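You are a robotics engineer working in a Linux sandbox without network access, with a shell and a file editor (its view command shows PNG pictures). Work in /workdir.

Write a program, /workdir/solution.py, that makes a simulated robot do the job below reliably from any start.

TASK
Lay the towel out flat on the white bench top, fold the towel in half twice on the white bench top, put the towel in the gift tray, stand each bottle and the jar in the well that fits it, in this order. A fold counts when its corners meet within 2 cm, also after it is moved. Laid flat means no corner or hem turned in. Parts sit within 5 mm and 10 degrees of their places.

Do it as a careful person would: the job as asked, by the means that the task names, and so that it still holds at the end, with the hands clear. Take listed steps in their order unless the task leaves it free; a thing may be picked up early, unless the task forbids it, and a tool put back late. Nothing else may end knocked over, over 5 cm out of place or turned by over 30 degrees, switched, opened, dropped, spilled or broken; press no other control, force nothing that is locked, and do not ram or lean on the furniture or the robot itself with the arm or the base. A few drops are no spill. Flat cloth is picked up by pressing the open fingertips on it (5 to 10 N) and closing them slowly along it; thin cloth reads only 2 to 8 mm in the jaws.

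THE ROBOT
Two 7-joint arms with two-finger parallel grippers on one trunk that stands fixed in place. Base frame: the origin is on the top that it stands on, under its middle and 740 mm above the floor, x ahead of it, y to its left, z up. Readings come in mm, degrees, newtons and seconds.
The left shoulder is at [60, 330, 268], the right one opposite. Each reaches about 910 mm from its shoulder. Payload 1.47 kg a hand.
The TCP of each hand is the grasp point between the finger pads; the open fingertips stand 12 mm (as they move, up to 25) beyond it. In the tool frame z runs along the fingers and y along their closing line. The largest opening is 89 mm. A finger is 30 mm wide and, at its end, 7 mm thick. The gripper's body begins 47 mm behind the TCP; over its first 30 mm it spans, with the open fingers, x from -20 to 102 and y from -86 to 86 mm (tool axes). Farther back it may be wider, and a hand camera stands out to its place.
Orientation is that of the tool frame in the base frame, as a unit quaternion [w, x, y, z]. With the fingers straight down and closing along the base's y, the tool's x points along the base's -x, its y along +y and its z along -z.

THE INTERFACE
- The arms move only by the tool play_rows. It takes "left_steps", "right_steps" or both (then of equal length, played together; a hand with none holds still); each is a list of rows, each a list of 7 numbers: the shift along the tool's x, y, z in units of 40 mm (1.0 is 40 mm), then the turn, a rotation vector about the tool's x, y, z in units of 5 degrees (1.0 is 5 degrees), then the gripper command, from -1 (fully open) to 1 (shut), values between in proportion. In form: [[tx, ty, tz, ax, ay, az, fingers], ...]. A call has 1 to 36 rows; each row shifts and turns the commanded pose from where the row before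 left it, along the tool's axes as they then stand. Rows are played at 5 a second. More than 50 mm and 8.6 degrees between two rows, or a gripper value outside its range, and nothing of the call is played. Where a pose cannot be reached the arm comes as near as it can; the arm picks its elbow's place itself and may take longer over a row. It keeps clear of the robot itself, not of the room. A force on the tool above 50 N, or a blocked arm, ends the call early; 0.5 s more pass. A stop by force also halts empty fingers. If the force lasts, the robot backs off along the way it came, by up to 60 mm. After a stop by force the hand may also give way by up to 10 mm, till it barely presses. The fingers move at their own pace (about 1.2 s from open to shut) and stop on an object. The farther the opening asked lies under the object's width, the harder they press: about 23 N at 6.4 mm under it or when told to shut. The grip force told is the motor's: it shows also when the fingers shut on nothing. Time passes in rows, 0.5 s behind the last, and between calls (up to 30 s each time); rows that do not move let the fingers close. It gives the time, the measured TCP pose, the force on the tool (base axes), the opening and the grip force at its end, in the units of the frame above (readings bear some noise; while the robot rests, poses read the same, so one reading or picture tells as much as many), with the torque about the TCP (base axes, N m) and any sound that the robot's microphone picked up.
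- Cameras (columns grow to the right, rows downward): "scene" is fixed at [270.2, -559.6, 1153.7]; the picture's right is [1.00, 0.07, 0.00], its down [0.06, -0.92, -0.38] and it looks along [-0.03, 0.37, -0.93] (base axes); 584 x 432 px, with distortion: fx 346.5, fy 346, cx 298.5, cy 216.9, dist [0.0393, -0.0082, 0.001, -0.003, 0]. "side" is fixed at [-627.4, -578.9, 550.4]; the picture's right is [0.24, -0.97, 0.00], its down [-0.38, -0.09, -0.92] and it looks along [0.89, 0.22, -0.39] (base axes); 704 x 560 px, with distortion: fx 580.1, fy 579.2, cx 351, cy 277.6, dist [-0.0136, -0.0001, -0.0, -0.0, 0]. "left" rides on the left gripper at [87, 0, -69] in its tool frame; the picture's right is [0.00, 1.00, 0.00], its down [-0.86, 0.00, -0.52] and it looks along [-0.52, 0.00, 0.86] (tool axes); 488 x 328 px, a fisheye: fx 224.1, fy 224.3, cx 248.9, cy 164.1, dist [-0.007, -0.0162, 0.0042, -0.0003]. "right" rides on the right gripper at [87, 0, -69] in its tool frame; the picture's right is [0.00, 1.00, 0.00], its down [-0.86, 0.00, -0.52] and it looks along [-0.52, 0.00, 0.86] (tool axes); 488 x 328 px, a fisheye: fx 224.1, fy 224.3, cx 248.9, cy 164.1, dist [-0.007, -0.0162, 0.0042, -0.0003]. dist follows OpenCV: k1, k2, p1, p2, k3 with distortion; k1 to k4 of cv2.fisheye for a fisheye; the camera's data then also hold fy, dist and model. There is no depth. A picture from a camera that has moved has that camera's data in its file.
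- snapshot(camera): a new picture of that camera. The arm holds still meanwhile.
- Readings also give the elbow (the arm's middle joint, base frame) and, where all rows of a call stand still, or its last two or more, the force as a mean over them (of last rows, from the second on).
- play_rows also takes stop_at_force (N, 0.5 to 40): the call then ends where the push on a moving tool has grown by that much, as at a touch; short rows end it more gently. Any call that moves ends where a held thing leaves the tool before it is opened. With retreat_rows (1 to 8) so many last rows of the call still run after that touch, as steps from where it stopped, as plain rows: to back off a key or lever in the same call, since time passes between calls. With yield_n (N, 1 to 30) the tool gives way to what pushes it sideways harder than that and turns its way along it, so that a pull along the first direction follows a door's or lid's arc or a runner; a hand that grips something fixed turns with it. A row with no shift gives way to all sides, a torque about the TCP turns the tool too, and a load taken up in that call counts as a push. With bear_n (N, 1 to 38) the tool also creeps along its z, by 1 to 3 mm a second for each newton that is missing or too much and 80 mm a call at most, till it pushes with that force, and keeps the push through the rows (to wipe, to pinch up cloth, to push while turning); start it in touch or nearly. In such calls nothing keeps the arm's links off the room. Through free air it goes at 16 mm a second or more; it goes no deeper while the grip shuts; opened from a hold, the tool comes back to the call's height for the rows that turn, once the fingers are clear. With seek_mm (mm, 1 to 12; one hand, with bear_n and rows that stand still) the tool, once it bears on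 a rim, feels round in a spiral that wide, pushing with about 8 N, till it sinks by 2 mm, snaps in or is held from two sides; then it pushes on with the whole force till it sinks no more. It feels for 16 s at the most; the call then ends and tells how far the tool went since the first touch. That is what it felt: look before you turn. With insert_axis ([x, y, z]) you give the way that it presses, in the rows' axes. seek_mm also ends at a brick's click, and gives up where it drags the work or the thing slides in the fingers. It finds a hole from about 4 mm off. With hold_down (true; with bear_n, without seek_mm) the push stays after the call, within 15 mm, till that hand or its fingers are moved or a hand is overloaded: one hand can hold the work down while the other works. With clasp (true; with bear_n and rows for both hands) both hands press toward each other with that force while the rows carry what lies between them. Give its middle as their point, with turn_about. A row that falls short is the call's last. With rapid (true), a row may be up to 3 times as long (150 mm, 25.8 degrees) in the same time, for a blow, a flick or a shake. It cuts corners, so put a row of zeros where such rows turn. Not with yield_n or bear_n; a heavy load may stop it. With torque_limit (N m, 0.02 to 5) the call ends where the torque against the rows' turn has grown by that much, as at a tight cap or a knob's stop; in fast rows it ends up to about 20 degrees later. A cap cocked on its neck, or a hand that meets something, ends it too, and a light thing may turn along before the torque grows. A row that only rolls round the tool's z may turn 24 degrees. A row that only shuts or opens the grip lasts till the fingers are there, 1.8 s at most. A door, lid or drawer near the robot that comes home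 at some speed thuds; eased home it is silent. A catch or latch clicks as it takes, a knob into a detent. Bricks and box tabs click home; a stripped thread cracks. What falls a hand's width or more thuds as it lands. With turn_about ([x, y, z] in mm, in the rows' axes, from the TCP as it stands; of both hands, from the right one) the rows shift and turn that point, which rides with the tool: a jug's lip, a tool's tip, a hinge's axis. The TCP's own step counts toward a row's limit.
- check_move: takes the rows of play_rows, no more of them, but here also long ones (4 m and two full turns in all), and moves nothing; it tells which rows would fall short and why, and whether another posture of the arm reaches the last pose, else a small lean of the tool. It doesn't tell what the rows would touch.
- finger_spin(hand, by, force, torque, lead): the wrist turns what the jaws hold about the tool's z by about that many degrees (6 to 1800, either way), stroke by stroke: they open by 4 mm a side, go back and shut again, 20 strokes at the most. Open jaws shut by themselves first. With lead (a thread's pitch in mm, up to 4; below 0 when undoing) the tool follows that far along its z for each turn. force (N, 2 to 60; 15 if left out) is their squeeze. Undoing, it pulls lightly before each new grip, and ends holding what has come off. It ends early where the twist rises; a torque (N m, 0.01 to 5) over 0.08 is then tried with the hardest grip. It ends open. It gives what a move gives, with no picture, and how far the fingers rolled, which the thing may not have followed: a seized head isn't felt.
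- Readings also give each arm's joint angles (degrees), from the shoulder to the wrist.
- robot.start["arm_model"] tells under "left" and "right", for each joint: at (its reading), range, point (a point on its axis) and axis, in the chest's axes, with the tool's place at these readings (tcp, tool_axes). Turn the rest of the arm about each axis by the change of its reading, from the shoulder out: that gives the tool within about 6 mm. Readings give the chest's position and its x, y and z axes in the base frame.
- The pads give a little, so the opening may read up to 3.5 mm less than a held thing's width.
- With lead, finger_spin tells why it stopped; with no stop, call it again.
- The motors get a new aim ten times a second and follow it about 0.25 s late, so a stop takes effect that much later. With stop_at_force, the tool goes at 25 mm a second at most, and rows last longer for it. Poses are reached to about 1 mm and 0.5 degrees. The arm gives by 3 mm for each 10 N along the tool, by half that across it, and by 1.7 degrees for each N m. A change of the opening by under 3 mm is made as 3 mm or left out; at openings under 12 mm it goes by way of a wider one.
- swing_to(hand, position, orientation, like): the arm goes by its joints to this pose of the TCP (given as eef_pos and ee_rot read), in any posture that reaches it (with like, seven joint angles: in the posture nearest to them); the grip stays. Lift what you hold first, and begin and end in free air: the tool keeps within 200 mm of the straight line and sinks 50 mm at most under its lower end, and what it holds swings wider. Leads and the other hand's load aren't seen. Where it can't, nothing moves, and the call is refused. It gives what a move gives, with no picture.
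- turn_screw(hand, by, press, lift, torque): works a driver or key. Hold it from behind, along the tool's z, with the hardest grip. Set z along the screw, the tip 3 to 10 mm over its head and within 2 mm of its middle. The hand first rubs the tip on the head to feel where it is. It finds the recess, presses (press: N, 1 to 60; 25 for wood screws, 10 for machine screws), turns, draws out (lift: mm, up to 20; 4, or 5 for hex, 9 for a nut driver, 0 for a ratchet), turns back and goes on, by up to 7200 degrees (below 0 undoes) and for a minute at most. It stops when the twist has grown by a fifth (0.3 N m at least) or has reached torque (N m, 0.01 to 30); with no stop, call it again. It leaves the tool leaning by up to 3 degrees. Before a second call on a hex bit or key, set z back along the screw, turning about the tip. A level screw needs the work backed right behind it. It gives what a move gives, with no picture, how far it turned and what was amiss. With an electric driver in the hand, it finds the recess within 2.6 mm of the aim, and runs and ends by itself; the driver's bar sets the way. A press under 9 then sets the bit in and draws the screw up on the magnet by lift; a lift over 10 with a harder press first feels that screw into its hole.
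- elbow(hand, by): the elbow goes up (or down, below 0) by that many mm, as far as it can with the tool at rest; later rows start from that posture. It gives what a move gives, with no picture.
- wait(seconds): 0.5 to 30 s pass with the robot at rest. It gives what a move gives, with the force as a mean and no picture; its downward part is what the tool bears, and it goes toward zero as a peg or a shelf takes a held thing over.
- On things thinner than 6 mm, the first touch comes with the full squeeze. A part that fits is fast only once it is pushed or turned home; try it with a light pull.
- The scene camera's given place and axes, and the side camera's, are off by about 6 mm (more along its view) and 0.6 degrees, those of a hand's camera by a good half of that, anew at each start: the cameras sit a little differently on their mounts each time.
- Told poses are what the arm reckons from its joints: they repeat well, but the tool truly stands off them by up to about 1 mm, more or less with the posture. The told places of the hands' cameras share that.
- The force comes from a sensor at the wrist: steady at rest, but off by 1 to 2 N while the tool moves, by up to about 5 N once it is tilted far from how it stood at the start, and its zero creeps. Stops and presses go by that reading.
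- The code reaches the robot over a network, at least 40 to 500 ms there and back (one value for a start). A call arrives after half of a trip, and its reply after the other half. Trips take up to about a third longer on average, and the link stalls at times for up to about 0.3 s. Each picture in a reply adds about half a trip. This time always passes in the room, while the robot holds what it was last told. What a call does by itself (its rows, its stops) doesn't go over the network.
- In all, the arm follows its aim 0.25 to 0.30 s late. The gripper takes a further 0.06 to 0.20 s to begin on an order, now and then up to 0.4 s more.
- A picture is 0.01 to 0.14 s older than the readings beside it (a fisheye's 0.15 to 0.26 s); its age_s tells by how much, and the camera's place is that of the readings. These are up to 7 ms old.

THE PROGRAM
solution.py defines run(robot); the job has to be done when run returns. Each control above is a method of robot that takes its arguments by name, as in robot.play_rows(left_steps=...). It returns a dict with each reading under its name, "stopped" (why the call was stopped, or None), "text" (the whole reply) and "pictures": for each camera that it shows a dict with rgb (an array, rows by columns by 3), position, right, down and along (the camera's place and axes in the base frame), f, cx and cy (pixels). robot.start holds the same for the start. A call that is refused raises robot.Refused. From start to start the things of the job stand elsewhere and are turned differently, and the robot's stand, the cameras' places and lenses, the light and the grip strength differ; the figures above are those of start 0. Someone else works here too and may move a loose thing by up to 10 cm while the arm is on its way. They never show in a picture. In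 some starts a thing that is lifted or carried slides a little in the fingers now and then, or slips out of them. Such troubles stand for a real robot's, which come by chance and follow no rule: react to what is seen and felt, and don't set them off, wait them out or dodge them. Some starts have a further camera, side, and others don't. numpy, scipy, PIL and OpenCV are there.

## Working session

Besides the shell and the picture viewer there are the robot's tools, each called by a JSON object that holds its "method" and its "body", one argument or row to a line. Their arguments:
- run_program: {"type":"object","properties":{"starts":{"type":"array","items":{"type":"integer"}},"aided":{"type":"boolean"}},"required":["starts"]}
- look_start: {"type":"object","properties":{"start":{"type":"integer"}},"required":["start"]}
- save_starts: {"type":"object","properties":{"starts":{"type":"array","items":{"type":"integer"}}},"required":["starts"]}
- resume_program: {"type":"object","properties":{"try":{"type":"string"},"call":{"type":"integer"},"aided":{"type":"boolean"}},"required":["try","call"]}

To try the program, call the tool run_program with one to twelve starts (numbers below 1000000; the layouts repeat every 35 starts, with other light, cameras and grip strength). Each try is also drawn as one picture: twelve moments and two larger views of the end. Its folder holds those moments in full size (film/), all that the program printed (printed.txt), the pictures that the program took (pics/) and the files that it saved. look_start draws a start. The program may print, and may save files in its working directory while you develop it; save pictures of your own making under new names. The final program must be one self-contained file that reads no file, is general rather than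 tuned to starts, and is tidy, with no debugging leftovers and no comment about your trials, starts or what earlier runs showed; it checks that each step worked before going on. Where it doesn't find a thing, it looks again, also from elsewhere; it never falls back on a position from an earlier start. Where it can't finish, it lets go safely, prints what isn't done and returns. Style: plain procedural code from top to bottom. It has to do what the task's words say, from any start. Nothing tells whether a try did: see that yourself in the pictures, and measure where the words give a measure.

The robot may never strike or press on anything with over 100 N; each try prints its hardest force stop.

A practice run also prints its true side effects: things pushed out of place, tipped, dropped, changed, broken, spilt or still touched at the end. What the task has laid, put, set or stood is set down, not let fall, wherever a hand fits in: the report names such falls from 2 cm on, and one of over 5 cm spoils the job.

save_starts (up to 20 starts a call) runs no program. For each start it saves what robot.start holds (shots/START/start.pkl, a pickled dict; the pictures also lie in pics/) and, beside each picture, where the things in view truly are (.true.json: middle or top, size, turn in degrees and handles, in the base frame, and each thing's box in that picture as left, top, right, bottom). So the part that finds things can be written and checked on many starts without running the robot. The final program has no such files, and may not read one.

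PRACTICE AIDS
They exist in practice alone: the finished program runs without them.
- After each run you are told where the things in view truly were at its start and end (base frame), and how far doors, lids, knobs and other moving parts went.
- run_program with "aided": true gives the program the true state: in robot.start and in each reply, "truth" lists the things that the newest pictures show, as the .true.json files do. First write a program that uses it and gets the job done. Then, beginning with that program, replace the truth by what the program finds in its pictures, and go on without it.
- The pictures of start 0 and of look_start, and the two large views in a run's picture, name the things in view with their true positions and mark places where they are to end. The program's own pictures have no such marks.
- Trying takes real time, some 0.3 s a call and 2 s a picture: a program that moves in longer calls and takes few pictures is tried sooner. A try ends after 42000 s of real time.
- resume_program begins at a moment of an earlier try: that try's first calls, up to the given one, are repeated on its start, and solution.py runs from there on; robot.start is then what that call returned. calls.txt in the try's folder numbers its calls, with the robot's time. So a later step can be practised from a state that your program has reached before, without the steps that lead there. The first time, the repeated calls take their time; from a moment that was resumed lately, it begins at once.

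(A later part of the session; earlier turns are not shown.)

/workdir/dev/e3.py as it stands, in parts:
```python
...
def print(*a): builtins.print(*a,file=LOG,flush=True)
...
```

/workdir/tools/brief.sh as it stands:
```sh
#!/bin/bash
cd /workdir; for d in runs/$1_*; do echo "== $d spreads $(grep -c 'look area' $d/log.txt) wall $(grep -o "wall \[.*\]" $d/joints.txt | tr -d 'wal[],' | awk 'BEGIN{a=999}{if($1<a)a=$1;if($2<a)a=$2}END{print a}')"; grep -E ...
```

View /workdir/runs/116_start265/film.png

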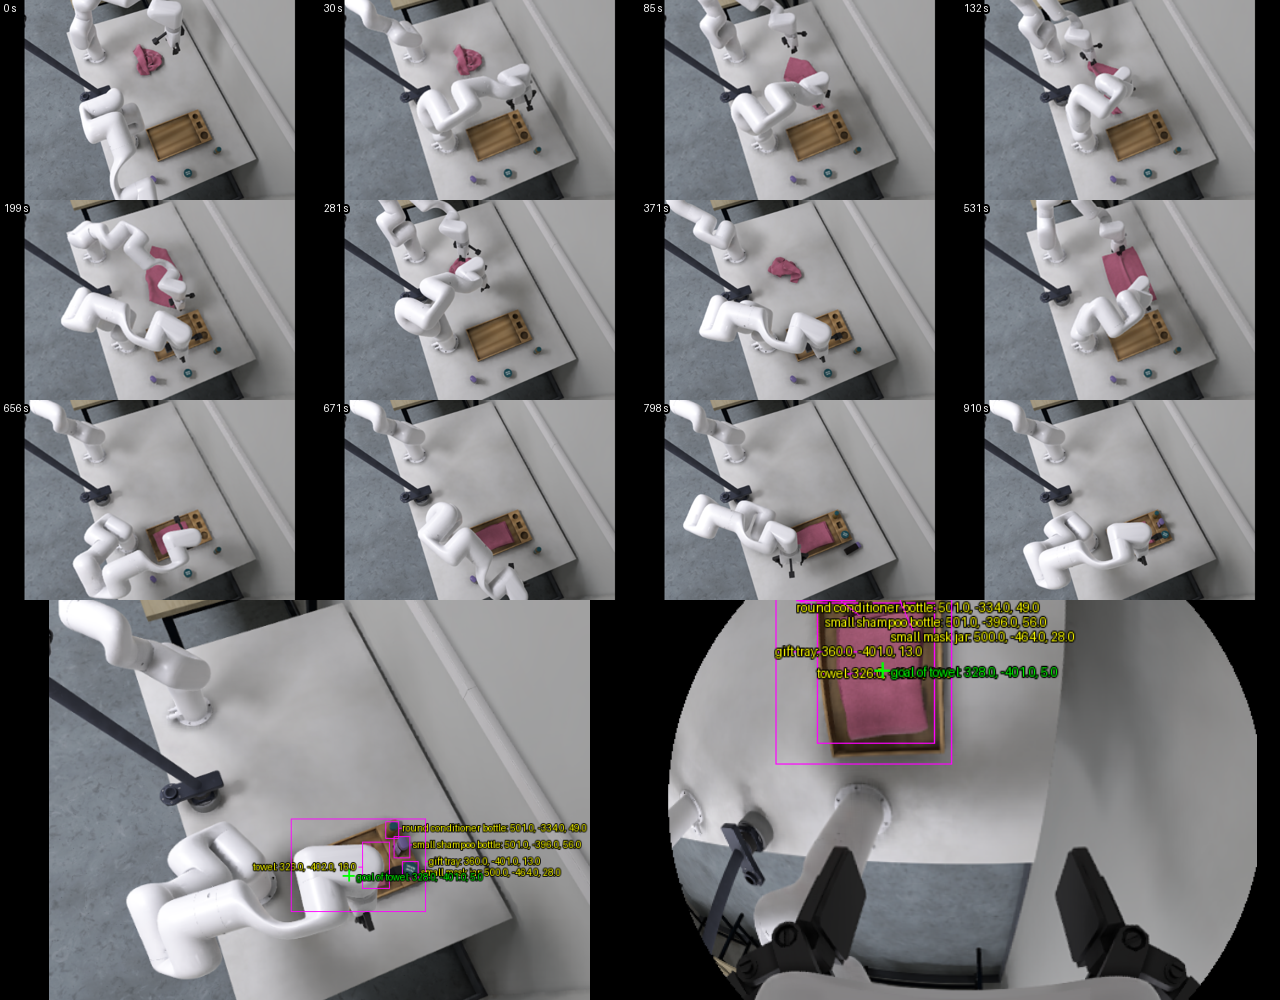

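```bash
cd /workdir && cat tools/common.py; cat dev/hooks.py | cut -c1-220; cut -c1-200 runs/107_start144/log.txt | sed 's/np.float64//g' | sed -n 1,60p
```

```text
import pickle,glob,sys,ast,numpy as np
exec('\n'.join(open(f).read() for f in sorted(glob.glob('/workdir/src/p*.py'))))
np.set_printoptions(suppress=True,precision=1,linewidth=200)
def load(d):
    try: f=open(d+'/obs.pkl','rb')
    except OSError: return
    while True:
        try: o=pickle.load(f)
        except Exception: break
        if isinstance(o,list): yield from o
        else: yield o
def sheet(ims,cols,out='view/a.png'):
    h,w=ims[0].shape[:2]; S=np.zeros((h*((len(ims)+cols-1)//cols),w*cols,3),np.uint8)
    for k,im in enumerate(ims): S[h*(k//cols):h*(k//cols+1),w*(k%cols):w*(k%cols+1)]=im
    cv2.imwrite(out,S[...,::-1])
# ---- practice-only logging
import pickle, builtins, time as _time
np.set_printoptions(suppress=True,linewidth=220,precision=1)
LOG=open('log.txt','w'); OBS=[]; T0=_time.time(); JL=open('joints.txt','w')
def log(*a): builtins.print(*a,file=LOG,flush=True)
def truth(name,r=None):
    for t in (r or known['last']).get('truth',[]):
        if t['name']==name: return t
def brief(h): return '%s %s gap %.1f/%.0fN F%s'%(h[0],np.round(pose_of(h)[:4]).astype(int).tolist(),gap_of(h),known['reading'][h+'_finger_force'],np.round(force_on(h)).astype(int).tolist())
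def now(): return '[c%d %.0fs]'%(known.get('calls',0),known['reading']['time'])
class Counted:
    def __init__(s,r): s.r=r; s.start=r.start; s.Refused=r.Refused
    def __getattr__(s,n):
        f=getattr(s.r,n)
        def g(**k):
            known['calls']=known.get('calls',0)+1; out=f(**k); known['last']=out if n not in ('swing_to','elbow') else known.get('last',out)
            if 'right_joint angles' in out: builtins.print(known['calls'],n[:5],'%.0fs'%out['time'],'real %.0f'%(_time.time()-T0),*[(h[0],np.int32(out[h+'_eef_pos']).tolist(),np.int32(out[h+'_joint angles']).tolist()) fo
            if out.get('stopped') and 'as much as was asked' not in out['stopped']: log('   STOP',now(),out['stopped'][:150])
            if 'short' in out['text'] and n!='check_move': log('   SHORT',now(),[l for l in out['text'].split('\n') if 'short' in l][0][:200])
            return out
        return g
def record(cam,name,tag,**more):
    OBS.append(dict(cam=cam,truth=truth('towel'),all=known['last'].get('truth'),tag=tag,name=name,call=known.get('calls',0),poses={h:pose_of(h) for h in HANDS},**more))
    with open('obs.pkl','ab') as f: pickle.dump(OBS[-1],f)
def tw():
    t=truth('towel'); return t and (np.int32(t['own_corners']).tolist(),t['lies_open'],t['top_z'])
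def wrap_fn(name,after):
    if name not in globals(): return
    f=globals()[name]
    def g(*a,**k):
        out=f(*a,**k); after(out,*a,**k); return out
    globals()[name]=g
def _look(out,*a,**k):
    record(out['picture'],'hand','top',centre=out['centre'])
    log(now(),'#%d look'%(len(OBS)-1),'area %.2f'%(out['area']/TOWEL_LONG/TOWEL_SHORT),out['whole'],tw())
wrap_fn('look_at_towel',_look)
def _pinch(out,grips,*a,**k):
    log(now(),' pinch',out,*[brief(h) for h in grips])
    with open('grips.pkl','ab') as f: pickle.dump((len(OBS)-1,grips),f)
wrap_fn('pinch',_pinch)
wrap_fn('pull_taut',lambda out,*a,**k: log(now(),' span %.0f'%out,*[brief(h) for h in HANDS]))
def _lg(hands,*a,**k):
    log(now(),' let_go',*[brief(h) for h in hands]); return _let_go(hands,*a,**k)
_let_go=let_go; let_go=_lg
def shot(c,tag):
    cam=picture(c); record(cam,c,tag); log(now(),'#%d'%(len(OBS)-1),tag,tw()); return cam
def begin_aided(robot):
    robot=Counted(robot); r=robot.start
    known.update(robot=robot,reading=r,last=r,gap={h:(r[h+'_finger_gap'] if r[h+'_finger_gap']>15 else 0) for h in HANDS},places={},mount={})
    b=truth('white bench top'); known['bench']=np.array([*b['top'][:2],b['yaw']+90])
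    known['tray']=np.array([*to_base(known['bench'],40,-350),b['yaw']+90])
def begin_plain(robot):
    robot=Counted(robot); r=robot.start
    known.update(robot=robot,reading=r,last=r,gap={h:(r[h+'_finger_gap'] if r[h+'_finger_gap']>15 else 0) for h in HANDS},places={},mount={},missed=[],containers={})
TN={"shampoo bottle":'small shampoo bottle',"conditioner bottle":'round conditioner bottle',"jar":'small mask jar'}
def tpos(name):
    t=truth(TN.get(name,name)); return t and (t['centre'],t['yaw'],t['tilt'])
def f1(v): return None if v is None else np.round(np.asarray(v,float),1).tolist()
wrap_fn('look_at_tray',lambda out,*a,**k: log(now(),'tray',f1(known['tray']),tpos('gift tray')))
wrap_fn('calibrate_right_camera',lambda out,*a,**k: log(now(),'mount',np.round(known['mount']['right'],2).tolist(),f1(out[:,:2])))
wrap_fn('look_at_container',lambda out,name,*a,**k: (record(lastpic(),'right','cont',what=name),log(now(),'look',name,out and (f1(out['frame']),out['floor'],out['lying'],f1(out.get('lean',0))),tpos(name))))
wrap_fn('take_container',lambda out,name,*a,**k: log(now(),'take',name,out and (f1(out['grip']),f1(out['width']),out['seat'],'m',f1(out['margin']),'ahead',f1(out['ahead'])),brief('right')))
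wrap_fn('seat_container',lambda out,name,*a,**k: log(now(),'seat',name,out,brief('right')))
wrap_fn('set_aside',lambda out,name,plan: log(now(),'ASIDE',name,f1(plan['spare']),tpos(name)))
wrap_fn('draw_from_tray',lambda out,name: log(now(),'DRAW',name,tpos(name)))
wrap_fn('look_at_well',lambda out,name,*a,**k: log(now(),'well',name,out,f1(well_of(name)),tpos(name)))
wrap_fn('reachable',lambda out,*a,**k: out or log(now(),'NOT reachable',known['last']['text'][:300].replace('\n',' ')))
_set_fingers=set_fingers
def set_fingers(gaps,rows=3):
    if known.get('verbose'): log(now(),'  fingers',*[brief(h) for h in gaps],'z %.1f'%pose_of('right')[2])
    return _set_fingers(gaps,rows)
def guarded(f):
    try: f()
    except Exception:
        import traceback; log(now(),traceback.format_exc()[-900:])
def tcorners():
    t=truth('towel')
    if not t: return None
    c=np.array(t['own_corners']); al,ac=to_frame(known['tray'],c); return np.round(np.column_stack([al,ac,c[:,2]])).astype(int).tolist()
def tspread():
    t=truth('towel')
    if not t: return None
    c=np.array(t['own_corners'])[:,:2]; return round(np.linalg.norm(c[:,None]-c,axis=-1).max())
def _even(out,o):
    if len(o):
        w=[np.ptp(o[abs(o[:,1]-s)<3,0]) for s in o[:,1].max()-np.arange(20,300,20) if (abs(o[:,1]-s)<3).any()]
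        log(now(),'strip',out,'len %.0f w %.0f..%.0f'%(np.ptp(o[:,1]),min(w),max(w)),tcorners())
wrap_fn('strip_is_even',_even)
wrap_fn('look_from_right',lambda out,point,*a: record(lastpic(),'hand','top',centre=np.array(point)))
wrap_fn('plan_first_fold',lambda out,*a: log(now(),'plan1',out and (f1(out[0]['frame']),f1(list(out[0]['yaws'].values())),out[0]['splay'],f1(to_frame(known['tray'],out[1]['right'][-1]))),tcorners()))
wrap_fn('end_on_rim',lambda out,*a: log(now(),'end',f1(out),f1(known['tray']),tcorners()))
wrap_fn('press_and_slide',lambda out,a,*r: log(now(),' slide',f1(a[-1]-a[0]),tcorners(),tspread()))
wrap_fn('take_end',lambda out,*a: log(now(),'take_end',out,brief('right'),tcorners()))
wrap_fn('plan_landing',lambda out,*a: log(now(),'landing',f1(out)))
wrap_fn('fold_second',lambda out,*a: log(now(),'FOLD2',tcorners(),tspread()))
wrap_fn('gather',lambda out,*a: log(now(),'gather',out,brief('right'),tcorners(),tspread()))
wrap_fn('draw_into_tray',lambda out,*a: log(now(),'CARRY',out,tcorners(),tspread()))
def _packet(out,point,toward,z,*a):
    pic=lastpic(); record(pic,'hand','top',centre=np.array(point)); t=towel_in(pic,point,330,z); tt=truth('towel')
    if t: r=cv2.minAreaRect(t['outline'].astype(np.float32)); log(now(),'packet',out is not None,f1(to_frame(known['tray'],t['centre'])),f1(sorted(r[1])),'fill %.2f'%(t['area']/np.prod(r[1])),None if out is None else f1(
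wrap_fn('look_at_packet',_packet)
def lastpic(): return known['pic']
wrap_fn('picture',lambda out,*a: known.update(pic=out))
wrap_fn('survey',lambda out: open('known.txt','w').write(repr(dict(tray=known['tray'].tolist(),bench=known['bench'].tolist(),mount=known['mount']['right'].tolist(),wells={k:[float(x) for x in v] for k,v in known['wells']
def restore(robot,K):
    begin_plain(robot); known.update(tray=np.array(K['tray']),bench=np.array(K['bench']),mount={'right':np.array(K['mount'])},wells=K['wells']); open('known.txt','w').write(repr(K))
def _stag(out,pic,packet,z):
    record(lastpic(),'right','corner',packet=packet,z=z,tray=known['tray']); log(now(),'#%d stagger'%(len(OBS)-1),f1(out),prel(packet))
def prel(packet):
    t=truth('towel')
    if not t: return None
    c=np.array(t['own_corners']); c=c[np.argsort(c[:,2])]; a,b=to_frame(packet,c); return [[round(a[k]-a[0]),round(b[k]-b[0]),round(c[k,2])] for k in range(4)],tspread()
wrap_fn('stagger_in',_stag)
wrap_fn('pack_towel',lambda out: log(now(),'PACK',out,tspread()))
wrap_fn('fetch',lambda out,*a: log(now(),'fetch'))
wrap_fn('clear_hands',lambda out: log(now(),'clear_hands'))
_see=see_through
def see_through(step,tries):
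    def logged():
        try: return step()
        except Exception:
            import traceback; log(now(),traceback.format_exc()[-700:]); raise
    return _see(logged,min(tries,known.get('tries',TRIES)))
TRIES=1
_run=run
def run(robot):
    robot=Counted(robot)
    guarded(lambda: _run(robot))
wrap_fn('unwind',lambda out,h: abs(known['reading'][h+'_joint angles'][2])>=30 and log(now(),'STILL WOUND',h,known['reading'][h+'_joint angles']))

wrap_fn('landing_way',lambda out,*a: sys._getframe(2).f_code.co_name=='fold_second' and (record(lastpic(),'hand','top',centre=to_base(known['tray'],a[0],a[1]-60)),log(now(),'aim',f1(a),tcorners())))
import sys
wrap_fn('cap_depth',lambda out,pic,name: log(now(),'capd',name,out))
_cap_in=cap_in
def cap_in(pic,name,near,*a,**k):
    out=_cap_in(pic,name,near,*a,**k)
    if sys._getframe(1).f_code.co_name=='stands_upright': log(now(),'parallax',name,None if out is None else '%.1f'%np.linalg.norm(out[:2]-near))
    return out
[c4 8s] tray [362.0, -202.3, 0.2] ([360.0, -200.0, 13.0], -90.0, 0)
[c18 29s] mount [0.3, -1.57, -8.12, -0.14, -0.22, 0.13] [[500.9, -133.3], [500.7, -263.0], [501.0, -193.3]]
[c20 31s] tray [362.0, -198.9, 0.0] ([360.0, -200.0, 13.0], -90.0, 0)
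[c27 43s] #0 look area 0.33 True ([[389, 316, 3], [444, 416, 3], [225, 452, 3], [351, 237, 4]], 0.33, 87.0)
[c32 61s]  pinch True l [238, 452, 51, -123] gap 4.8/5N F[0, 0, 0]
[c35 75s]  let_go l [317, -30, 35, 0] gap 2.8/28N F[0, 2, 5]
[c39 83s] #1 look area 0.72 True ([[396, 442, 3], [147, 322, 3], [330, -59, 3], [303, 113, 3]], 0.74, 32.0)
[c49 109s]  pinch True l [393, 433, 50, -22] gap 3.6/18N F[0, -1, 0] r [334, -38, 49, 174] gap 4.0/28N F[0, 1, 0]
[c53 117s]  span 489 l [341, 450, 490, -14] gap 3.6/19N F[0, -2, 0] r [340, -50, 490, 181] gap 4.0/28N F[0, 2, 0]
[c55 126s]  let_go l [521, 483, 33, -14] gap 3.6/18N F[0, -2, 0] r [521, -4, 33, 181] gap 4.0/28N F[-1, 1, 2]
[c63 140s] #2 look area 0.59 True ([[538, 492, 3], [315, 339, 3], [531, -16, 3], [357, 131, 3]], 0.61, 23.0)
[c71 165s]  pinch True l [334, 338, 50, 81] gap 6.0/5N F[0, -1, 0] r [542, 24, 50, 101] gap 6.8/7N F[0, 0, 0]
[c76 173s]  span 380 l [340, 395, 490, 43] gap 6.0/5N F[0, -2, 0] r [340, 4, 490, 45] gap 6.4/5N F[0, 2, 0]
[c78 182s]  let_go l [566, 391, 33, 43] gap 5.6/4N F[-1, 0, 1] r [565, 12, 34, 45] gap 6.4/6N F[0, 1, 3]
[c84 193s] #3 look area 0.75 True ([[373, 405, 7], [558, 396, 9], [521, -6, 9], [391, -27, 3]], 0.76, 26.0)
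[c93 219s]  pinch True l [387, 395, 50, 40] gap 2.8/28N F[0, -1, 0] r [406, -10, 48, 144] gap 6.8/6N F[0, 1, 0]
[c97 227s]  span 401 l [340, 405, 489, 38] gap 2.8/28N F[0, -2, 0] r [340, -5, 490, 141] gap 6.4/5N F[0, 1, 0]
[c99 236s]  let_go l [274, 401, 34, 38] gap 2.8/28N F[1, 0, 2] r [274, 1, 33, 141] gap 6.4/4N F[0, 0, 0]
[c107 249s] #4 look area 0.98 True ([[257, 408, 7], [526, 405, 12], [521, -28, 4], [253, -17, 3]], 0.99, 12.0)
[c107 249s] plan1 ([393.3, 196.5, -0.4], [90.0, -90.0], 0, [38.0, 97.5]) [[-105, 607, 7], [164, 604, 12], [159, 171, 4], [-109, 182, 3]]
[c109 256s] plan1 ([393.3, 196.5, -0.4], [90.0, -90.0], 0, [38.0, 97.5]) [[-105, 607, 7], [164, 604, 12], [159, 171, 4], [-109, 182, 3]]
[c117 283s]  pinch True l [395, 391, 50, 97] gap 6.8/4N F[0, 0, 0] r [391, 2, 50, -82] gap 6.8/4N F[0, 0, 0]
[c129 306s] strip True len 452 w 137..142 [[-103, 507, 11], [-98, 494, 3], [-84, 72, 32], [-99, 91, 44]]
[c136 320s]  slide [-0.0, 13.3, 0.0] [[-102, 507, 11], [-97, 495, 3], [-81, 94, 45], [-98, 98, 35]] 414
[c139 325s] end -28.1 [360.5, -197.4, 0.1] [[-101, 507, 11], [-96, 495, 3], [-80, 93, 45], [-97, 98, 35]]
[c142 349s] take_end True r [332, -94, 54, 0] gap 7.6/3N F[0, 0, 0] [[-101, 507, 11], [-96, 495, 3], [-79, 96, 46], [-96, 98, 36]]
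[c142 349s] landing [401.5, 20.0]
[c144 353s] aim [-38.0, 393.6, 20.0] [[-101, 398, 11], [-96, 386, 3], [-77, 159, 221], [-93, 196, 211]]
[c149 365s] FOLD2 [[-102, 400, 8], [-97, 388, 3], [-91, 405, 20], [-108, 402, 20]] 18
[c151 367s] packet True [-38.1, 300.8] [144.1, 225.2] fill 0.95 91.2 true [-36.1, 297.4] 18
[c153 370s] #10 stagger 18.0 ([[0, 0, 3], [12, 5, 8], [17, -6, 20], [14, 11, 20]], 18)
[c153 370s] PACK False 18
[c156 374s] #11 look area 0.27 True ([[258, 202, 8], [263, 190, 3], [269, 207, 20], [252, 204, 20]], 0.27, 34.0)
[c166 401s]  pinch True l [262, 199, 58, -132] gap 5.2/3N F[0, 0, 0]
[c169 415s]  let_go l [320, -30, 35, 0] gap 2.8/28N F[0, 3, 9]
[c173 424s] #12 look area 0.50 True ([[352, 249, 3], [376, 316, 2], [312, -44, 20], [341, -54, 13]], 0.51, 31.0)
[c178 442s]  pinch True l [219, -4, 53, -60] gap 6.8/7N F[0, 0, 0]
[c181 456s]  let_go l [320, -31, 34, 0] gap 6.8/6N F[0, 1, 4]
[c185 464s] #13 look area 0.41 True ([[255, 396, 6], [302, 308, 5], [399, 20, 5], [330, 78, 3]], 0.43, 43.0)
[c194 490s]  pinch True l [266, 385, 51, 33] gap 2.4/28N F[0, 0, 0] r [388, 24, 50, 88] gap 2.4/28N F[0, 0, 0]
[c199 500s]  span 498 l [340, 453, 489, 11] gap 2.4/28N F[0, -1, 0] r [340, -52, 490, 45] gap 2.4/28N F[0, 1, -1]
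[c203 513s]  let_go l [502, 491, 34, 12] gap 2.4/28N F[0, -1, 2] r [502, -10, 34, 45] gap 2.4/28N F[0, 0, 0]
[c210 526s] #14 look area 0.60 True ([[513, 483, 25], [295, 351, 8], [509, -16, 9], [284, 130, 3]], 0.62, 27.0)
[c219 551s]  pinch True l [507, 481, 52, -42] gap 6.8/5N F[-2, -3, 0] r [306, 137, 47, 102] gap 6.8/7N F[2, 3, 0]
[c224 559s]  span 388 l [338, 400, 490, -10] gap 6.8/5N F[0, -3, 0] r [340, 3, 490, 135] gap 6.4/6N F[0, 2, 0]
[c226 569s]  let_go l [275, 394, 33, -10] gap 3.6/28N F[0, -2, 1] r [275, 4, 34, 135] gap 6.4/5N F[0, 1, 0]
[c234 584s] #15 look area 0.98 True ([[264, 408, 9], [535, 403, 3], [520, -34, 4], [251, -15, 3]], 1.0, 10.0)
[c234 584s] plan1 ([396.4, 193.5, -1.8], [90.0, -90.0], 0, [38.0, 97.5]) [[-96, 606, 9], [175, 600, 3], [160, 163, 4], [-109, 183, 3]]
[c236 590s] plan1 ([396.4, 193.5, -1.8], [90.0, -90.0], 0, [38.0, 97.5]) [[-96, 606, 9], [175, 600, 3], [160, 163, 4], [-109, 183, 3]]
[c245 619s]  pinch True l [403, 386, 51, 96] gap 6.8/3N F[0, -1, 0] r [390, 0, 51, -84] gap 8.8/20N F[0, 0, 0]
[c258 643s] strip True len 455 w 136..142 [[-103, 511, 9], [-99, 497, 3], [-84, 71, 28], [-104, 91, 41]]
[c265 657s]  slide [-0.0, 11.6, 0.0] [[-102, 511, 9], [-98, 497, 3], [-82, 92, 43], [-102, 98, 33]] 420
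[c268 662s] end -30.9 [360.7, -197.5, 0.1] [[-102, 511, 9], [-98, 497, 3], [-82, 92, 43], [-102, 98, 33]]
[c271 682s] take_end True r [331, -94, 54, 0] gap 7.2/3N F[0, 0, 0] [[-102, 511, 9], [-98, 497, 3], [-80, 96, 46], [-100, 98, 34]]
[c271 682s] landing [401.5, 20.0]
[c273 686s] aim [-40.8, 397.6, 20.0] [[-104, 403, 9], [-99, 390, 3], [-78, 155, 218], [-103, 178, 208]]
[c278 698s] FOLD2 [[-104, 405, 8], [-99, 391, 3], [-91, 408, 24], [-113, 404, 19]] 22
[c280 700s] packet True [-42.5, 303.9] [146.7, 225.8] fill 0.94 90.7 true [-40.2, 299.6] 22
[c282 704s] #21 stagger 20.1 ([[0, 0, 3], [14, 5, 8], [13, 14, 19], [17, -8, 24]], 22)
[c282 704s] PACK False 22
```

```bash
cd /workdir && cat > tools/leadstat.py <<'P'
import glob,re,ast,sys,numpy as np
from scipy.spatial.distance import pdist
np.set_printoptions(suppress=True,precision=1,linewidth=200)
B=[];T=[]
for pat in sys.argv[1:]:
  for d in sorted(glob.glob('runs/%s_*'%pat)):
    ids=None; stage=None
    for l in open(d+'/log.txt'):
        l=l.replace('np.float64','')
        if ' aim ' in l:
            c=np.array(ast.literal_eval(l[l.index('[['):].strip())); o=np.argsort(c[:,2]); L1,L2=o[:2]; part={0:3,3:0,1:2,2:1}; ids=[L1,L2,part[L2],part[L1]]
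        if 'FOLD2' in l and ids: cur=np.array(ast.literal_eval(l[l.index('[['):l.rindex(']]')+2]))[ids]; stage='b'; b=np.column_stack([cur[:,1],-cur[:,0],cur[:,2]]); b=b-b[0]
        if 'CARRY' in l: stage='t'
        if ' slide' in l and stage=='t': cur=np.array(ast.literal_eval(l[l.index('[['):l.rindex(']]')+2]))[ids]; t=cur-cur[0]
        if 'stagger' in l:
            s=l.split()[4]; x=b if stage=='b' else t; (B if stage=='b' else T).append(x)
            print(d[5:],stage,s,x[1:].tolist(),'h %.0f'%pdist(x[:,:2]).max(),'3d %.0f'%pdist(x).max())
for n,X in(('bench',B),('tray',T)):
    X=np.array(X,float); print(n,len(X),'\n',X.mean(0)[1:].tolist() and X.mean(0)[1:],'\n',X.std(0)[1:])
    for dx in(-4,-2,0,2,4,6):
        print(dx,[('%.1f/%d'%(np.mean(h),sum(h>17))) for dy in(-4,-2,0,2,4,6) for h in [np.array([pdist(x[:,:2]+np.array([[0,0],[0,0],[dx,dy],[dx,dy]])).max() for x in X])]])
P
python tools/leadstat.py 100 101 106 107
```

```text
100_start41 b 11.0 [[-1, -1, 5], [8, 7, 8], [-2, 6, 20]] h 12 3d 21
100_start41 t 11.0 [[-2, -4, 5], [0, -2, 10], [-11, -2, 22]] h 11 3d 25
100_start44 b 6.6 [[5, 5, 6], [14, 11, 12], [7, 8, 25]] h 18 3d 27
100_start44 t 9.6 [[3, -4, 7], [4, -3, 13], [-6, -9, 25]] h 12 3d 27
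101_start37 b 10.5 [[0, 5, 4], [9, 11, 7], [-6, 8, 26]] h 15 3d 28
101_start37 t 11.0 [[-2, -1, 5], [2, 0, 10], [-11, -3, 24]] h 13 3d 27
101_start42 b 6.0 [[3, 2, 5], [9, 6, 10], [3, 5, 16]] h 11 3d 17
101_start42 t 12.1 [[-2, -3, 6], [-2, -3, 12], [-10, -7, 17]] h 12 3d 21
101_start50 b 3.9 [[3, 4, 5], [5, 11, 10], [5, 8, 17]] h 12 3d 19
101_start50 t 6.7 [[-1, -5, 5], [-3, -3, 11], [-8, -6, 17]] h 10 3d 20
101_start51 b 10.0 [[4, -1, 5], [4, 8, 9], [-7, 8, 15]] h 14 3d 18
101_start51 t 21.2 [[0, -7, 6], [-3, -8, 11], [-19, -7, 17]] h 20 3d 26
101_start51 b 10.0 [[3, -1, 5], [11, 0, 8], [2, 1, 25]] h 11 3d 25
101_start51 t 12.5 [[1, -5, 6], [8, -17, 11], [-6, -17, 24]] h 19 3d 30
101_start60 b 10.6 [[-1, 4, 5], [6, 12, 9], [-5, 8, 18]] h 13 3d 20
101_start60 t 10.0 [[0, -3, 5], [2, 0, 11], [-8, -1, 18]] h 10 3d 20
101_start69 b 5.0 [[3, 5, 5], [10, 4, 9], [3, 9, 22]] h 11 3d 24
101_start69 t 9.8 [[4, -6, 3], [9, -10, 7], [-1, -10, 19]] h 13 3d 21
106_start106 b 4.6 [[12, -13, -2], [15, -3, 8], [12, -10, 12]] h 18 3d 20
106_start106 t 21.7 [[11, -14, -2], [14, -14, 9], [10, -19, 13]] h 21 3d 25
106_start106 b 4.3 [[11, 1, 5], [11, 11, 7], [5, 12, 17]] h 16 3d 21
106_start106 t 8.0 [[2, -7, 4], [2, -1, 9], [-7, 0, 16]] h 11 3d 17
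106_start108 b 5.7 [[3, -1, 5], [10, 9, 14], [3, 5, 18]] h 13 3d 19
106_start108 t 11.8 [[-2, -6, 6], [-1, -2, 16], [-11, -4, 18]] h 12 3d 21
106_start110 b 7.0 [[7, 2, 4], [14, 9, 12], [2, 7, 17]] h 17 3d 21
106_start110 t 11.1 [[0, -4, 6], [3, -4, 15], [-8, -7, 18]] h 11 3d 21
106_start113 b 3.4 [[1, 0, 6], [8, 6, 11], [1, 4, 26]] h 10 3d 26
106_start113 t 11.4 [[0, -5, 6], [1, -7, 13], [-11, -10, 25]] h 15 3d 29
106_start116 b 5.4 [[5, 7, 3], [5, 15, 8], [-1, 12, 16]] h 16 3d 20
106_start116 t 12.2 [[0, -1, 6], [-2, 2, 11], [-12, 2, 19]] h 12 3d 23
106_start119 b 5.8 [[7, -4, 2], [9, 2, 6], [2, -3, 16]] h 9 3d 16
106_start119 t 15.1 [[6, -11, 5], [7, -15, 11], [-5, -17, 18]] h 18 3d 25
106_start123 b 4.7 [[3, 2, 8], [5, 12, 15], [-2, 8, 19]] h 13 3d 21
106_start123 t 9.4 [[3, -6, 9], [5, -5, 16], [-5, -9, 19]] h 11 3d 22
106_start131 b 8.9 [[0, 6, 5], [6, 12, 9], [-6, 10, 23]] h 13 3d 26
106_start131 t 10.8 [[0, -2, 5], [1, -2, 11], [-12, -2, 23]] h 13 3d 26
107_start144 b 18.0 [[12, 5, 5], [14, 11, 17], [17, -6, 17]] h 18 3d 25
107_start144 b 20.1 [[14, 5, 5], [13, 14, 16], [17, -8, 21]] h 22 3d 28
107_start144 b 8.0 [[8, 0, 5], [16, 8, 17], [5, 3, 20]] h 18 3d 25
107_start144 t 12.3 [[1, -6, 5], [3, -6, 16], [-11, -9, 17]] h 14 3d 22
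107_start150 b 9.5 [[4, 6, 5], [9, 17, 9], [-2, 11, 17]] h 19 3d 21
107_start150 t 14.2 [[2, -3, 6], [4, -1, 11], [-10, -6, 18]] h 15 3d 21
107_start152 b 9.0 [[4, 7, 4], [11, 13, 8], [1, 13, 17]] h 17 3d 21
107_start152 t 18.5 [[-4, -3, 6], [-5, -3, 12], [-17, -6, 18]] h 18 3d 25
107_start152 b 11.2 [[3, 5, 4], [-2, 12, 9], [-5, 8, 16]] h 12 3d 19
107_start152 t 10.1 [[0, -2, 5], [-1, 0, 11], [-11, -1, 18]] h 11 3d 21
107_start157 b 8.2 [[3, 4, 6], [7, 12, 11], [-2, 11, 19]] h 14 3d 22
107_start157 t 13.9 [[0, -1, 6], [2, 0, 11], [-9, -3, 19]] h 11 3d 21
107_start159 b 5.7 [[4, 6, 4], [5, 11, 9], [-3, 10, 23]] h 12 3d 25
107_start159 t 11.4 [[1, -3, 5], [0, -4, 11], [-12, -7, 24]] h 14 3d 28
107_start160 b 6.2 [[3, 4, 5], [4, 11, 18], [-1, 10, 23]] h 12 3d 25
107_start160 t 23.9 [[-5, -5, 7], [-10, -10, 20], [-21, -12, 25]] h 24 3d 35
107_start160 b 5.4 [[8, 6, 4], [7, 10, 18], [6, 7, 23]] h 12 3d 25
107_start160 t 7.3 [[1, -3, 6], [-2, -6, 20], [-8, -8, 24]] h 11 3d 27
107_start162 b 5.7 [[7, -1, 3], [11, 5, 5], [6, 5, 18]] h 12 3d 20
107_start162 t 10.0 [[1, -6, 6], [4, -4, 10], [-5, -6, 20]] h 9 3d 21
107_start163 b 6.5 [[3, -1, 4], [8, 2, 8], [2, 1, 17]] h 8 3d 17
107_start163 t 10.3 [[0, -5, 5], [3, -7, 10], [-7, -10, 19]] h 12 3d 23
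107_start164 b 7.9 [[1, -5, 5], [7, -1, 9], [-3, -1, 16]] h 10 3d 16
107_start164 t 13.9 [[4, -9, 4], [6, -10, 10], [-6, -11, 17]] h 13 3d 21
107_start168 b 8.8 [[8, 1, 6], [12, 7, 11], [3, 7, 17]] h 14 3d 19
107_start168 t 11.7 [[6, -11, 7], [7, -10, 13], [-3, -13, 18]] h 13 3d 22
107_start169 b 8.6 [[0, 4, 6], [7, 12, 9], [-4, 7, 18]] h 14 3d 20
107_start169 t 13.5 [[0, -3, 6], [3, -1, 11], [-9, -3, 18]] h 12 3d 20
107_start170 b 6.1 [[9, 7, 4], [13, 14, 6], [6, 15, 18]] h 19 3d 24
107_start170 t 14.1 [[-2, -3, 6], [-2, 0, 11], [-15, -5, 20]] h 16 3d 25
bench 34 
 [[ 4.7  2.2  4.6]
 [ 8.9  8.9 10.4]
 [ 1.7  5.9 19.1]] 
 [[3.8 4.1 1.6]
 [3.8 4.7 3.5]
 [5.8 5.8 3.4]]
-4 ['11.2/3', '11.8/3', '12.7/5', '14.0/7', '15.5/12', '17.2/21']
-2 ['11.4/3', '12.1/3', '13.1/5', '14.4/10', '15.9/12', '17.6/22']
0 ['12.3/3', '13.0/6', '14.0/8', '15.3/11', '16.7/17', '18.3/25']
2 ['13.5/7', '14.2/9', '15.1/10', '16.3/12', '17.7/19', '19.2/27']
4 ['15.0/9', '15.7/10', '16.5/13', '17.6/18', '18.9/24', '20.4/28']
6 ['16.7/13', '17.3/16', '18.1/17', '19.1/26', '20.3/29', '21.7/31']
tray 32 
 [[ 0.8 -4.9  5.4]
 [ 1.8 -4.9 12. ]
 [-8.9 -7.1 19.6]] 
 [[3.  3.  1.7]
 [4.5 4.7 2.9]
 [5.4 4.9 3.1]]
-4 ['18.2/16', '17.1/10', '16.2/10', '15.6/8', '15.5/7', '15.6/9']
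-2 ['16.8/11', '15.7/9', '14.7/7', '14.1/5', '13.9/5', '14.0/6']
0 ['15.7/10', '14.6/6', '13.7/6', '13.2/4', '13.0/4', '13.1/3']
2 ['15.0/8', '13.9/5', '13.2/5', '12.7/4', '12.5/3', '12.5/3']
4 ['14.6/8', '13.7/6', '13.0/4', '12.6/4', '12.4/3', '12.5/2']
6 ['14.7/8', '13.8/6', '13.2/5', '12.8/4', '12.7/3', '12.8/2']
```

```bash
cd /workdir; cmp solution.py dev/solution_116.py && echo same
```

```text
same
```

{"method": "run_program", "body": {
  "starts": [284,286,301,314,289,280,281,282,283,285,287,288]
}}

```text
start 284: the program ran to its end; ended at 1093 s after 511 calls; force stops 0; side effects: none; picture: runs/117_start284/film.png
truly, at the start (base frame, mm): towel middle [363.0, 371.0, 19.0], its own corners [[389.0, 316.0, 3.0], [444.0, 416.0, 3.0], [225.0, 452.0, 3.0], [351.0, 237.0, 4.0]], 33% lying open; white bench top top [320.0, 150.0, 0.0], turned -90.0 degrees; tray top [328.0, -200.0, 5.0], turned -90.0 degrees; round conditioner bottle middle [426.0, -450.0, 44.0], turned 12.0 degrees; small shampoo bottle middle [576.0, -286.0, 51.0], turned 63.0 degrees; small mask jar middle [82.0, -226.0, 23.0], turned -134.0 degrees; gift tray middle [360.0, -200.0, 13.0], turned -90.0 degrees
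truly, at the end (base frame, mm): towel middle [330.0, -205.0, 17.0], its own corners [[431.0, -137.0, 8.0], [433.0, -141.0, 14.0], [432.0, -140.0, 19.0], [421.0, -146.0, 35.0]], 25% lying open; white bench top top [320.0, 150.0, 0.0], turned -90.0 degrees; tray top [330.0, -206.0, 5.0], turned -90.0 degrees; round conditioner bottle middle [500.0, -139.0, 49.0], turned -63.0 degrees; small shampoo bottle middle [502.0, -199.0, 56.0], turned 91.0 degrees; small mask jar middle [501.0, -269.0, 28.0], turned -74.0 degrees

start 286: the program ran to its end; ended at 829 s after 375 calls; force stops 0; side effects: none; picture: runs/117_start286/film.png
truly, at the start (base frame, mm): towel middle [294.0, 435.0, 21.0], its own corners [[304.0, 374.0, 3.0], [376.0, 472.0, 3.0], [191.0, 531.0, 3.0], [293.0, 311.0, 19.0]], 29% lying open; white bench top top [320.0, 150.0, 0.0], turned -90.0 degrees; tray top [328.0, -200.0, 5.0], turned -90.0 degrees; round conditioner bottle middle [555.0, -405.0, 44.0], turned -63.0 degrees; small shampoo bottle middle [310.0, -354.0, 51.0], turned 33.0 degrees; small mask jar middle [55.0, -176.0, 23.0], turned 53.0 degrees; gift tray middle [360.0, -200.0, 13.0], turned -90.0 degrees
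truly, at the end (base frame, mm): towel middle [328.0, -201.0, 17.0], its own corners [[431.0, -133.0, 19.0], [415.0, -138.0, 30.0], [430.0, -135.0, 8.0], [432.0, -136.0, 14.0]], 26% lying open; white bench top top [320.0, 150.0, 0.0], turned -90.0 degrees; tray top [328.0, -201.0, 5.0], turned -90.0 degrees; round conditioner bottle middle [500.0, -134.0, 49.0], turned -138.0 degrees; small shampoo bottle middle [500.0, -194.0, 56.0], turned 91.0 degrees; small mask jar middle [499.0, -263.0, 28.0], turned 52.0 degrees

start 301: the program ran to its end; ended at 518 s after 250 calls; force stops 0; side effects: none; picture: runs/117_start301/film.png
truly, at the start (base frame, mm): towel middle [179.0, 54.0, 20.0], its own corners [[190.0, -4.0, 3.0], [268.0, 86.0, 4.0], [72.0, 144.0, 3.0], [147.0, -74.0, 6.0]], 31% lying open; white bench top top [220.0, -150.0, 0.0], turned -90.0 degrees; tray top [228.0, -500.0, 5.0], turned -90.0 degrees; round conditioner bottle middle [352.0, -741.0, 44.0], turned 94.0 degrees; small shampoo bottle middle [8.0, -563.0, 51.0], turned 13.0 degrees; small mask jar middle [274.0, -709.0, 23.0], turned -32.0 degrees
truly, at the end (base frame, mm): towel middle [226.0, -503.0, 17.0], its own corners [[332.0, -440.0, 25.0], [317.0, -445.0, 30.0], [326.0, -433.0, 8.0], [328.0, -440.0, 18.0]], 26% lying open; white bench top top [220.0, -150.0, 0.0], turned -90.0 degrees; tray top [228.0, -502.0, 5.0], turned -90.0 degrees; round conditioner bottle middle [400.0, -436.0, 49.0], turned 63.0 degrees; small shampoo bottle middle [401.0, -497.0, 56.0], turned 92.0 degrees; small mask jar middle [400.0, -567.0, 28.0], turned -62.0 degrees; gift tray middle [260.0, -502.0, 13.0], turned -90.0 degrees

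start 314: the program ran to its end; ended at 511 s after 223 calls; force stops 0; side effects: none; picture: runs/117_start314/film.png
truly, at the start (base frame, mm): towel middle [137.0, 114.0, 20.0], its own corners [[198.0, 91.0, 3.0], [144.0, 203.0, 4.0], [-9.0, 67.0, 3.0], [240.0, 44.0, 23.0]], 27% lying open; white bench top top [262.0, -92.0, 0.0], turned -45.0 degrees; tray top [515.0, -334.0, 5.0], turned -45.0 degrees; round conditioner bottle middle [623.0, -504.0, 44.0], turned 139.0 degrees; small shampoo bottle middle [737.0, -365.0, 51.0], turned -10.0 degrees; small mask jar middle [381.0, -573.0, 23.0], turned -168.0 degrees; gift tray middle [537.0, -311.0, 13.0], turned -45.0 degrees
truly, at the end (base frame, mm): towel middle [420.0, 86.0, 4.0], its own corners [[186.0, 171.0, 4.0], [405.0, 331.0, 10.0], [656.0, 44.0, 16.0], [475.0, -152.0, 3.0]], 91% lying open; white bench top top [262.0, -92.0, 0.0], turned -45.0 degrees; tray top [515.0, -334.0, 5.0], turned -45.0 degrees; round conditioner bottle middle [623.0, -504.0, 44.0], turned 139.0 degrees; small shampoo bottle middle [737.0, -365.0, 51.0], turned -10.0 degrees; small mask jar middle [381.0, -573.0, 23.0], turned -168.0 degrees
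Not done: folding the towel into the tray; standing the bottles and the jar in their wells; keeping the towel folded and in its place (an arm was stopped: stopped in row 13 (left hand): the arm was blocked; the commanded pose is now the measured one).

start 289: the program ran to its end; ended at 523 s after 275 calls; force stops 0; side effects: none; picture: runs/117_start289/film.png
truly, at the start (base frame, mm): towel middle [199.0, 30.0, 19.0], its own corners [[236.0, -47.0, 3.0], [250.0, 94.0, 3.0], [53.0, 80.0, 4.0], [234.0, -90.0, 17.0]], 29% lying open; white bench top top [332.0, -163.0, 0.0], turned -45.0 degrees; tray top [585.0, -405.0, 5.0], turned -45.0 degrees; round conditioner bottle middle [701.0, -589.0, 44.0], turned -147.0 degrees; small shampoo bottle middle [752.0, -510.0, 51.0], turned -60.0 degrees; small mask jar middle [515.0, -670.0, 23.0], turned 40.0 degrees; gift tray middle [608.0, -382.0, 13.0], turned -45.0 degrees
truly, at the end (base frame, mm): towel middle [584.0, -404.0, 17.0], its own corners [[613.0, -284.0, 19.0], [602.0, -297.0, 26.0], [611.0, -281.0, 8.0], [613.0, -284.0, 14.0]], 26% lying open; white bench top top [332.0, -163.0, 0.0], turned -45.0 degrees; tray top [585.0, -402.0, 5.0], turned -46.0 degrees; round conditioner bottle middle [663.0, -236.0, 49.0], turned 99.0 degrees; small shampoo bottle middle [706.0, -281.0, 56.0], turned -47.0 degrees; small mask jar middle [754.0, -332.0, 28.0], turned 173.0 degrees

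start 280: the program ran to its end; ended at 1521 s after 639 calls; force stops 0; side effects: none; picture: runs/117_start280/film.png
truly, at the start (base frame, mm): towel middle [308.0, 243.0, 20.0], its own corners [[318.0, 175.0, 3.0], [400.0, 269.0, 3.0], [168.0, 341.0, 4.0], [311.0, 125.0, 27.0]], 32% lying open; white bench top top [320.0, -50.0, 0.0], turned -90.0 degrees; tray top [328.0, -400.0, 5.0], turned -90.0 degrees; round conditioner bottle middle [222.0, -576.0, 44.0], turned -48.0 degrees; small shampoo bottle middle [58.0, -514.0, 51.0], turned -62.0 degrees; small mask jar middle [341.0, -605.0, 23.0], turned -178.0 degrees; gift tray middle [360.0, -400.0, 13.0], turned -90.0 degrees
truly, at the end (base frame, mm): towel middle [329.0, -401.0, 17.0], its own corners [[425.0, -341.0, 26.0], [434.0, -336.0, 21.0], [431.0, -336.0, 14.0], [429.0, -332.0, 9.0]], 26% lying open; white bench top top [320.0, -50.0, 0.0], turned -90.0 degrees; tray top [328.0, -401.0, 5.0], turned -90.0 degrees; round conditioner bottle middle [499.0, -335.0, 49.0], turned 83.0 degrees; small shampoo bottle middle [500.0, -394.0, 56.0], turned -90.0 degrees; small mask jar middle [501.0, -464.0, 28.0], turned 137.0 degrees; gift tray middle [360.0, -401.0, 13.0], turned -90.0 degrees

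start 281: the program ran to its end; ended at 521 s after 252 calls; force stops 0; side effects: none; picture: runs/117_start281/film.png
truly, at the start (base frame, mm): towel middle [343.0, 206.0, 21.0], its own corners [[339.0, 125.0, 3.0], [431.0, 224.0, 3.0], [228.0, 314.0, 3.0], [323.0, 92.0, 18.0]], 30% lying open; white bench top top [320.0, -50.0, 0.0], turned -90.0 degrees; tray top [328.0, -400.0, 5.0], turned -90.0 degrees; round conditioner bottle middle [441.0, -579.0, 44.0], turned -88.0 degrees; small shampoo bottle middle [271.0, -600.0, 51.0], turned 162.0 degrees; small mask jar middle [68.0, -519.0, 23.0], turned 73.0 degrees
truly, at the end (base frame, mm): towel middle [314.0, -401.0, 17.0], its own corners [[417.0, -339.0, 23.0], [403.0, -338.0, 26.0], [414.0, -328.0, 8.0], [417.0, -335.0, 14.0]], 27% lying open; white bench top top [320.0, -50.0, 0.0], turned -90.0 degrees; tray top [314.0, -400.0, 5.0], turned -89.0 degrees; round conditioner bottle middle [486.0, -330.0, 49.0], turned -151.0 degrees; small shampoo bottle middle [487.0, -390.0, 56.0], turned 91.0 degrees; small mask jar middle [487.0, -461.0, 28.0], turned 81.0 degrees; gift tray middle [346.0, -400.0, 13.0], turned -89.0 degrees

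start 282: the program ran to its end; ended at 594 s after 315 calls; force stops 0; side effects: none; picture: runs/117_start282/film.png
truly, at the start (base frame, mm): towel middle [279.0, -8.0, 21.0], its own corners [[247.0, -84.0, 3.0], [358.0, 3.0, 3.0], [205.0, 133.0, 3.0], [263.0, -108.0, 41.0]], 28% lying open; white bench top top [270.0, -200.0, 0.0], turned -90.0 degrees; tray top [278.0, -550.0, 5.0], turned -90.0 degrees; round conditioner bottle middle [231.0, -705.0, 44.0], turned 61.0 degrees; small shampoo bottle middle [42.0, -653.0, 51.0], turned -20.0 degrees; small mask jar middle [137.0, -794.0, 23.0], turned 92.0 degrees
truly, at the end (base frame, mm): towel middle [269.0, -550.0, 16.0], its own corners [[374.0, -483.0, 14.0], [372.0, -478.0, 8.0], [359.0, -487.0, 27.0], [373.0, -485.0, 27.0]], 26% lying open; white bench top top [270.0, -200.0, 0.0], turned -90.0 degrees; tray top [269.0, -550.0, 5.0], turned -90.0 degrees; round conditioner bottle middle [441.0, -484.0, 49.0], turned 33.0 degrees; small shampoo bottle middle [440.0, -544.0, 56.0], turned -89.0 degrees; small mask jar middle [442.0, -613.0, 28.0], turned 81.0 degrees; gift tray middle [301.0, -550.0, 13.0], turned -90.0 degrees

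start 283: the program ran to its end; ended at 1097 s after 439 calls; force stops 0; side effects: none; picture: runs/117_start283/film.png
truly, at the start (base frame, mm): towel middle [362.0, 227.0, 22.0], its own corners [[327.0, 157.0, 3.0], [436.0, 237.0, 3.0], [309.0, 350.0, 3.0], [362.0, 127.0, 31.0]], 26% lying open; white bench top top [320.0, -50.0, 0.0], turned -90.0 degrees; tray top [328.0, -400.0, 5.0], turned -90.0 degrees; round conditioner bottle middle [480.0, -643.0, 44.0], turned -29.0 degrees; small shampoo bottle middle [244.0, -614.0, 51.0], turned 88.0 degrees; small mask jar middle [76.0, -543.0, 23.0], turned 83.0 degrees
truly, at the end (base frame, mm): towel middle [328.0, -400.0, 16.0], its own corners [[421.0, -338.0, 29.0], [432.0, -334.0, 21.0], [433.0, -336.0, 16.0], [433.0, -331.0, 11.0]], 26% lying open; white bench top top [320.0, -50.0, 0.0], turned -90.0 degrees; tray top [328.0, -400.0, 5.0], turned -90.0 degrees; round conditioner bottle middle [500.0, -333.0, 49.0], turned -84.0 degrees; small shampoo bottle middle [501.0, -393.0, 56.0], turned 89.0 degrees; small mask jar middle [500.0, -464.0, 28.0], turned 83.0 degrees; gift tray middle [360.0, -400.0, 13.0], turned -90.0 degrees

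start 285: the program ran to its end; ended at 916 s after 442 calls; force stops 0; side effects: none; picture: runs/117_start285/film.png
truly, at the start (base frame, mm): towel middle [287.0, 369.0, 22.0], its own corners [[300.0, 303.0, 3.0], [367.0, 406.0, 3.0], [157.0, 461.0, 3.0], [290.0, 246.0, 22.0]], 29% lying open; white bench top top [320.0, 150.0, 0.0], turned -90.0 degrees; tray top [328.0, -200.0, 5.0], turned -90.0 degrees; round conditioner bottle middle [429.0, -357.0, 44.0], turned -66.0 degrees; small shampoo bottle middle [394.0, -431.0, 51.0], turned -5.0 degrees; small mask jar middle [273.0, -396.0, 23.0], turned 118.0 degrees; gift tray middle [360.0, -200.0, 13.0], turned -90.0 degrees
truly, at the end (base frame, mm): towel middle [329.0, -201.0, 17.0], its own corners [[423.0, -138.0, 28.0], [430.0, -134.0, 24.0], [430.0, -138.0, 14.0], [430.0, -132.0, 8.0]], 26% lying open; white bench top top [320.0, 150.0, 0.0], turned -90.0 degrees; tray top [329.0, -199.0, 5.0], turned -89.0 degrees; round conditioner bottle middle [502.0, -132.0, 49.0], turned -6.0 degrees; small shampoo bottle middle [502.0, -191.0, 56.0], turned -90.0 degrees; small mask jar middle [503.0, -260.0, 28.0], turned 89.0 degrees

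start 287: the program ran to its end; ended at 506 s after 245 calls; force stops 0; side effects: none; picture: runs/117_start287/film.png
truly, at the start (base frame, mm): towel middle [340.0, 318.0, 22.0], its own corners [[337.0, 243.0, 3.0], [427.0, 339.0, 4.0], [243.0, 426.0, 3.0], [338.0, 195.0, 22.0]], 27% lying open; white bench top top [320.0, 50.0, 0.0], turned -90.0 degrees; tray top [328.0, -300.0, 5.0], turned -90.0 degrees; round conditioner bottle middle [301.0, -519.0, 44.0], turned -167.0 degrees; small shampoo bottle middle [201.0, -483.0, 51.0], turned 133.0 degrees; small mask jar middle [462.0, -464.0, 23.0], turned -17.0 degrees; gift tray middle [360.0, -300.0, 13.0], turned -90.0 degrees
truly, at the end (base frame, mm): towel middle [328.0, -300.0, 16.0], its own corners [[429.0, -232.0, 14.0], [430.0, -227.0, 8.0], [420.0, -236.0, 27.0], [430.0, -234.0, 24.0]], 26% lying open; white bench top top [320.0, 50.0, 0.0], turned -90.0 degrees; tray top [328.0, -300.0, 5.0], turned -90.0 degrees; round conditioner bottle middle [499.0, -234.0, 49.0], turned 149.0 degrees; small shampoo bottle middle [501.0, -295.0, 56.0], turned 88.0 degrees; small mask jar middle [499.0, -365.0, 28.0], turned -93.0 degrees

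start 288: the program ran to its end; ended at 825 s after 419 calls; force stops 0; side effects: none; picture: runs/117_start288/film.png
truly, at the start (base frame, mm): towel middle [360.0, 309.0, 20.0], its own corners [[383.0, 256.0, 3.0], [437.0, 364.0, 3.0], [189.0, 365.0, 4.0], [379.0, 187.0, 10.0]], 33% lying open; white bench top top [320.0, 150.0, 0.0], turned -90.0 degrees; tray top [328.0, -200.0, 5.0], turned -90.0 degrees; round conditioner bottle middle [216.0, -357.0, 44.0], turned -5.0 degrees; small shampoo bottle middle [426.0, -423.0, 51.0], turned -136.0 degrees; small mask jar middle [330.0, -387.0, 23.0], turned -105.0 degrees; gift tray middle [360.0, -200.0, 13.0], turned -90.0 degrees
truly, at the end (base frame, mm): towel middle [328.0, -196.0, 17.0], its own corners [[433.0, -132.0, 14.0], [429.0, -129.0, 8.0], [427.0, -137.0, 27.0], [434.0, -133.0, 22.0]], 26% lying open; white bench top top [320.0, 150.0, 0.0], turned -90.0 degrees; tray top [324.0, -195.0, 5.0], turned -91.0 degrees; round conditioner bottle middle [498.0, -132.0, 49.0], turned -177.0 degrees; small shampoo bottle middle [496.0, -193.0, 56.0], turned -90.0 degrees; small mask jar middle [496.0, -264.0, 28.0], turned 134.0 degrees
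```

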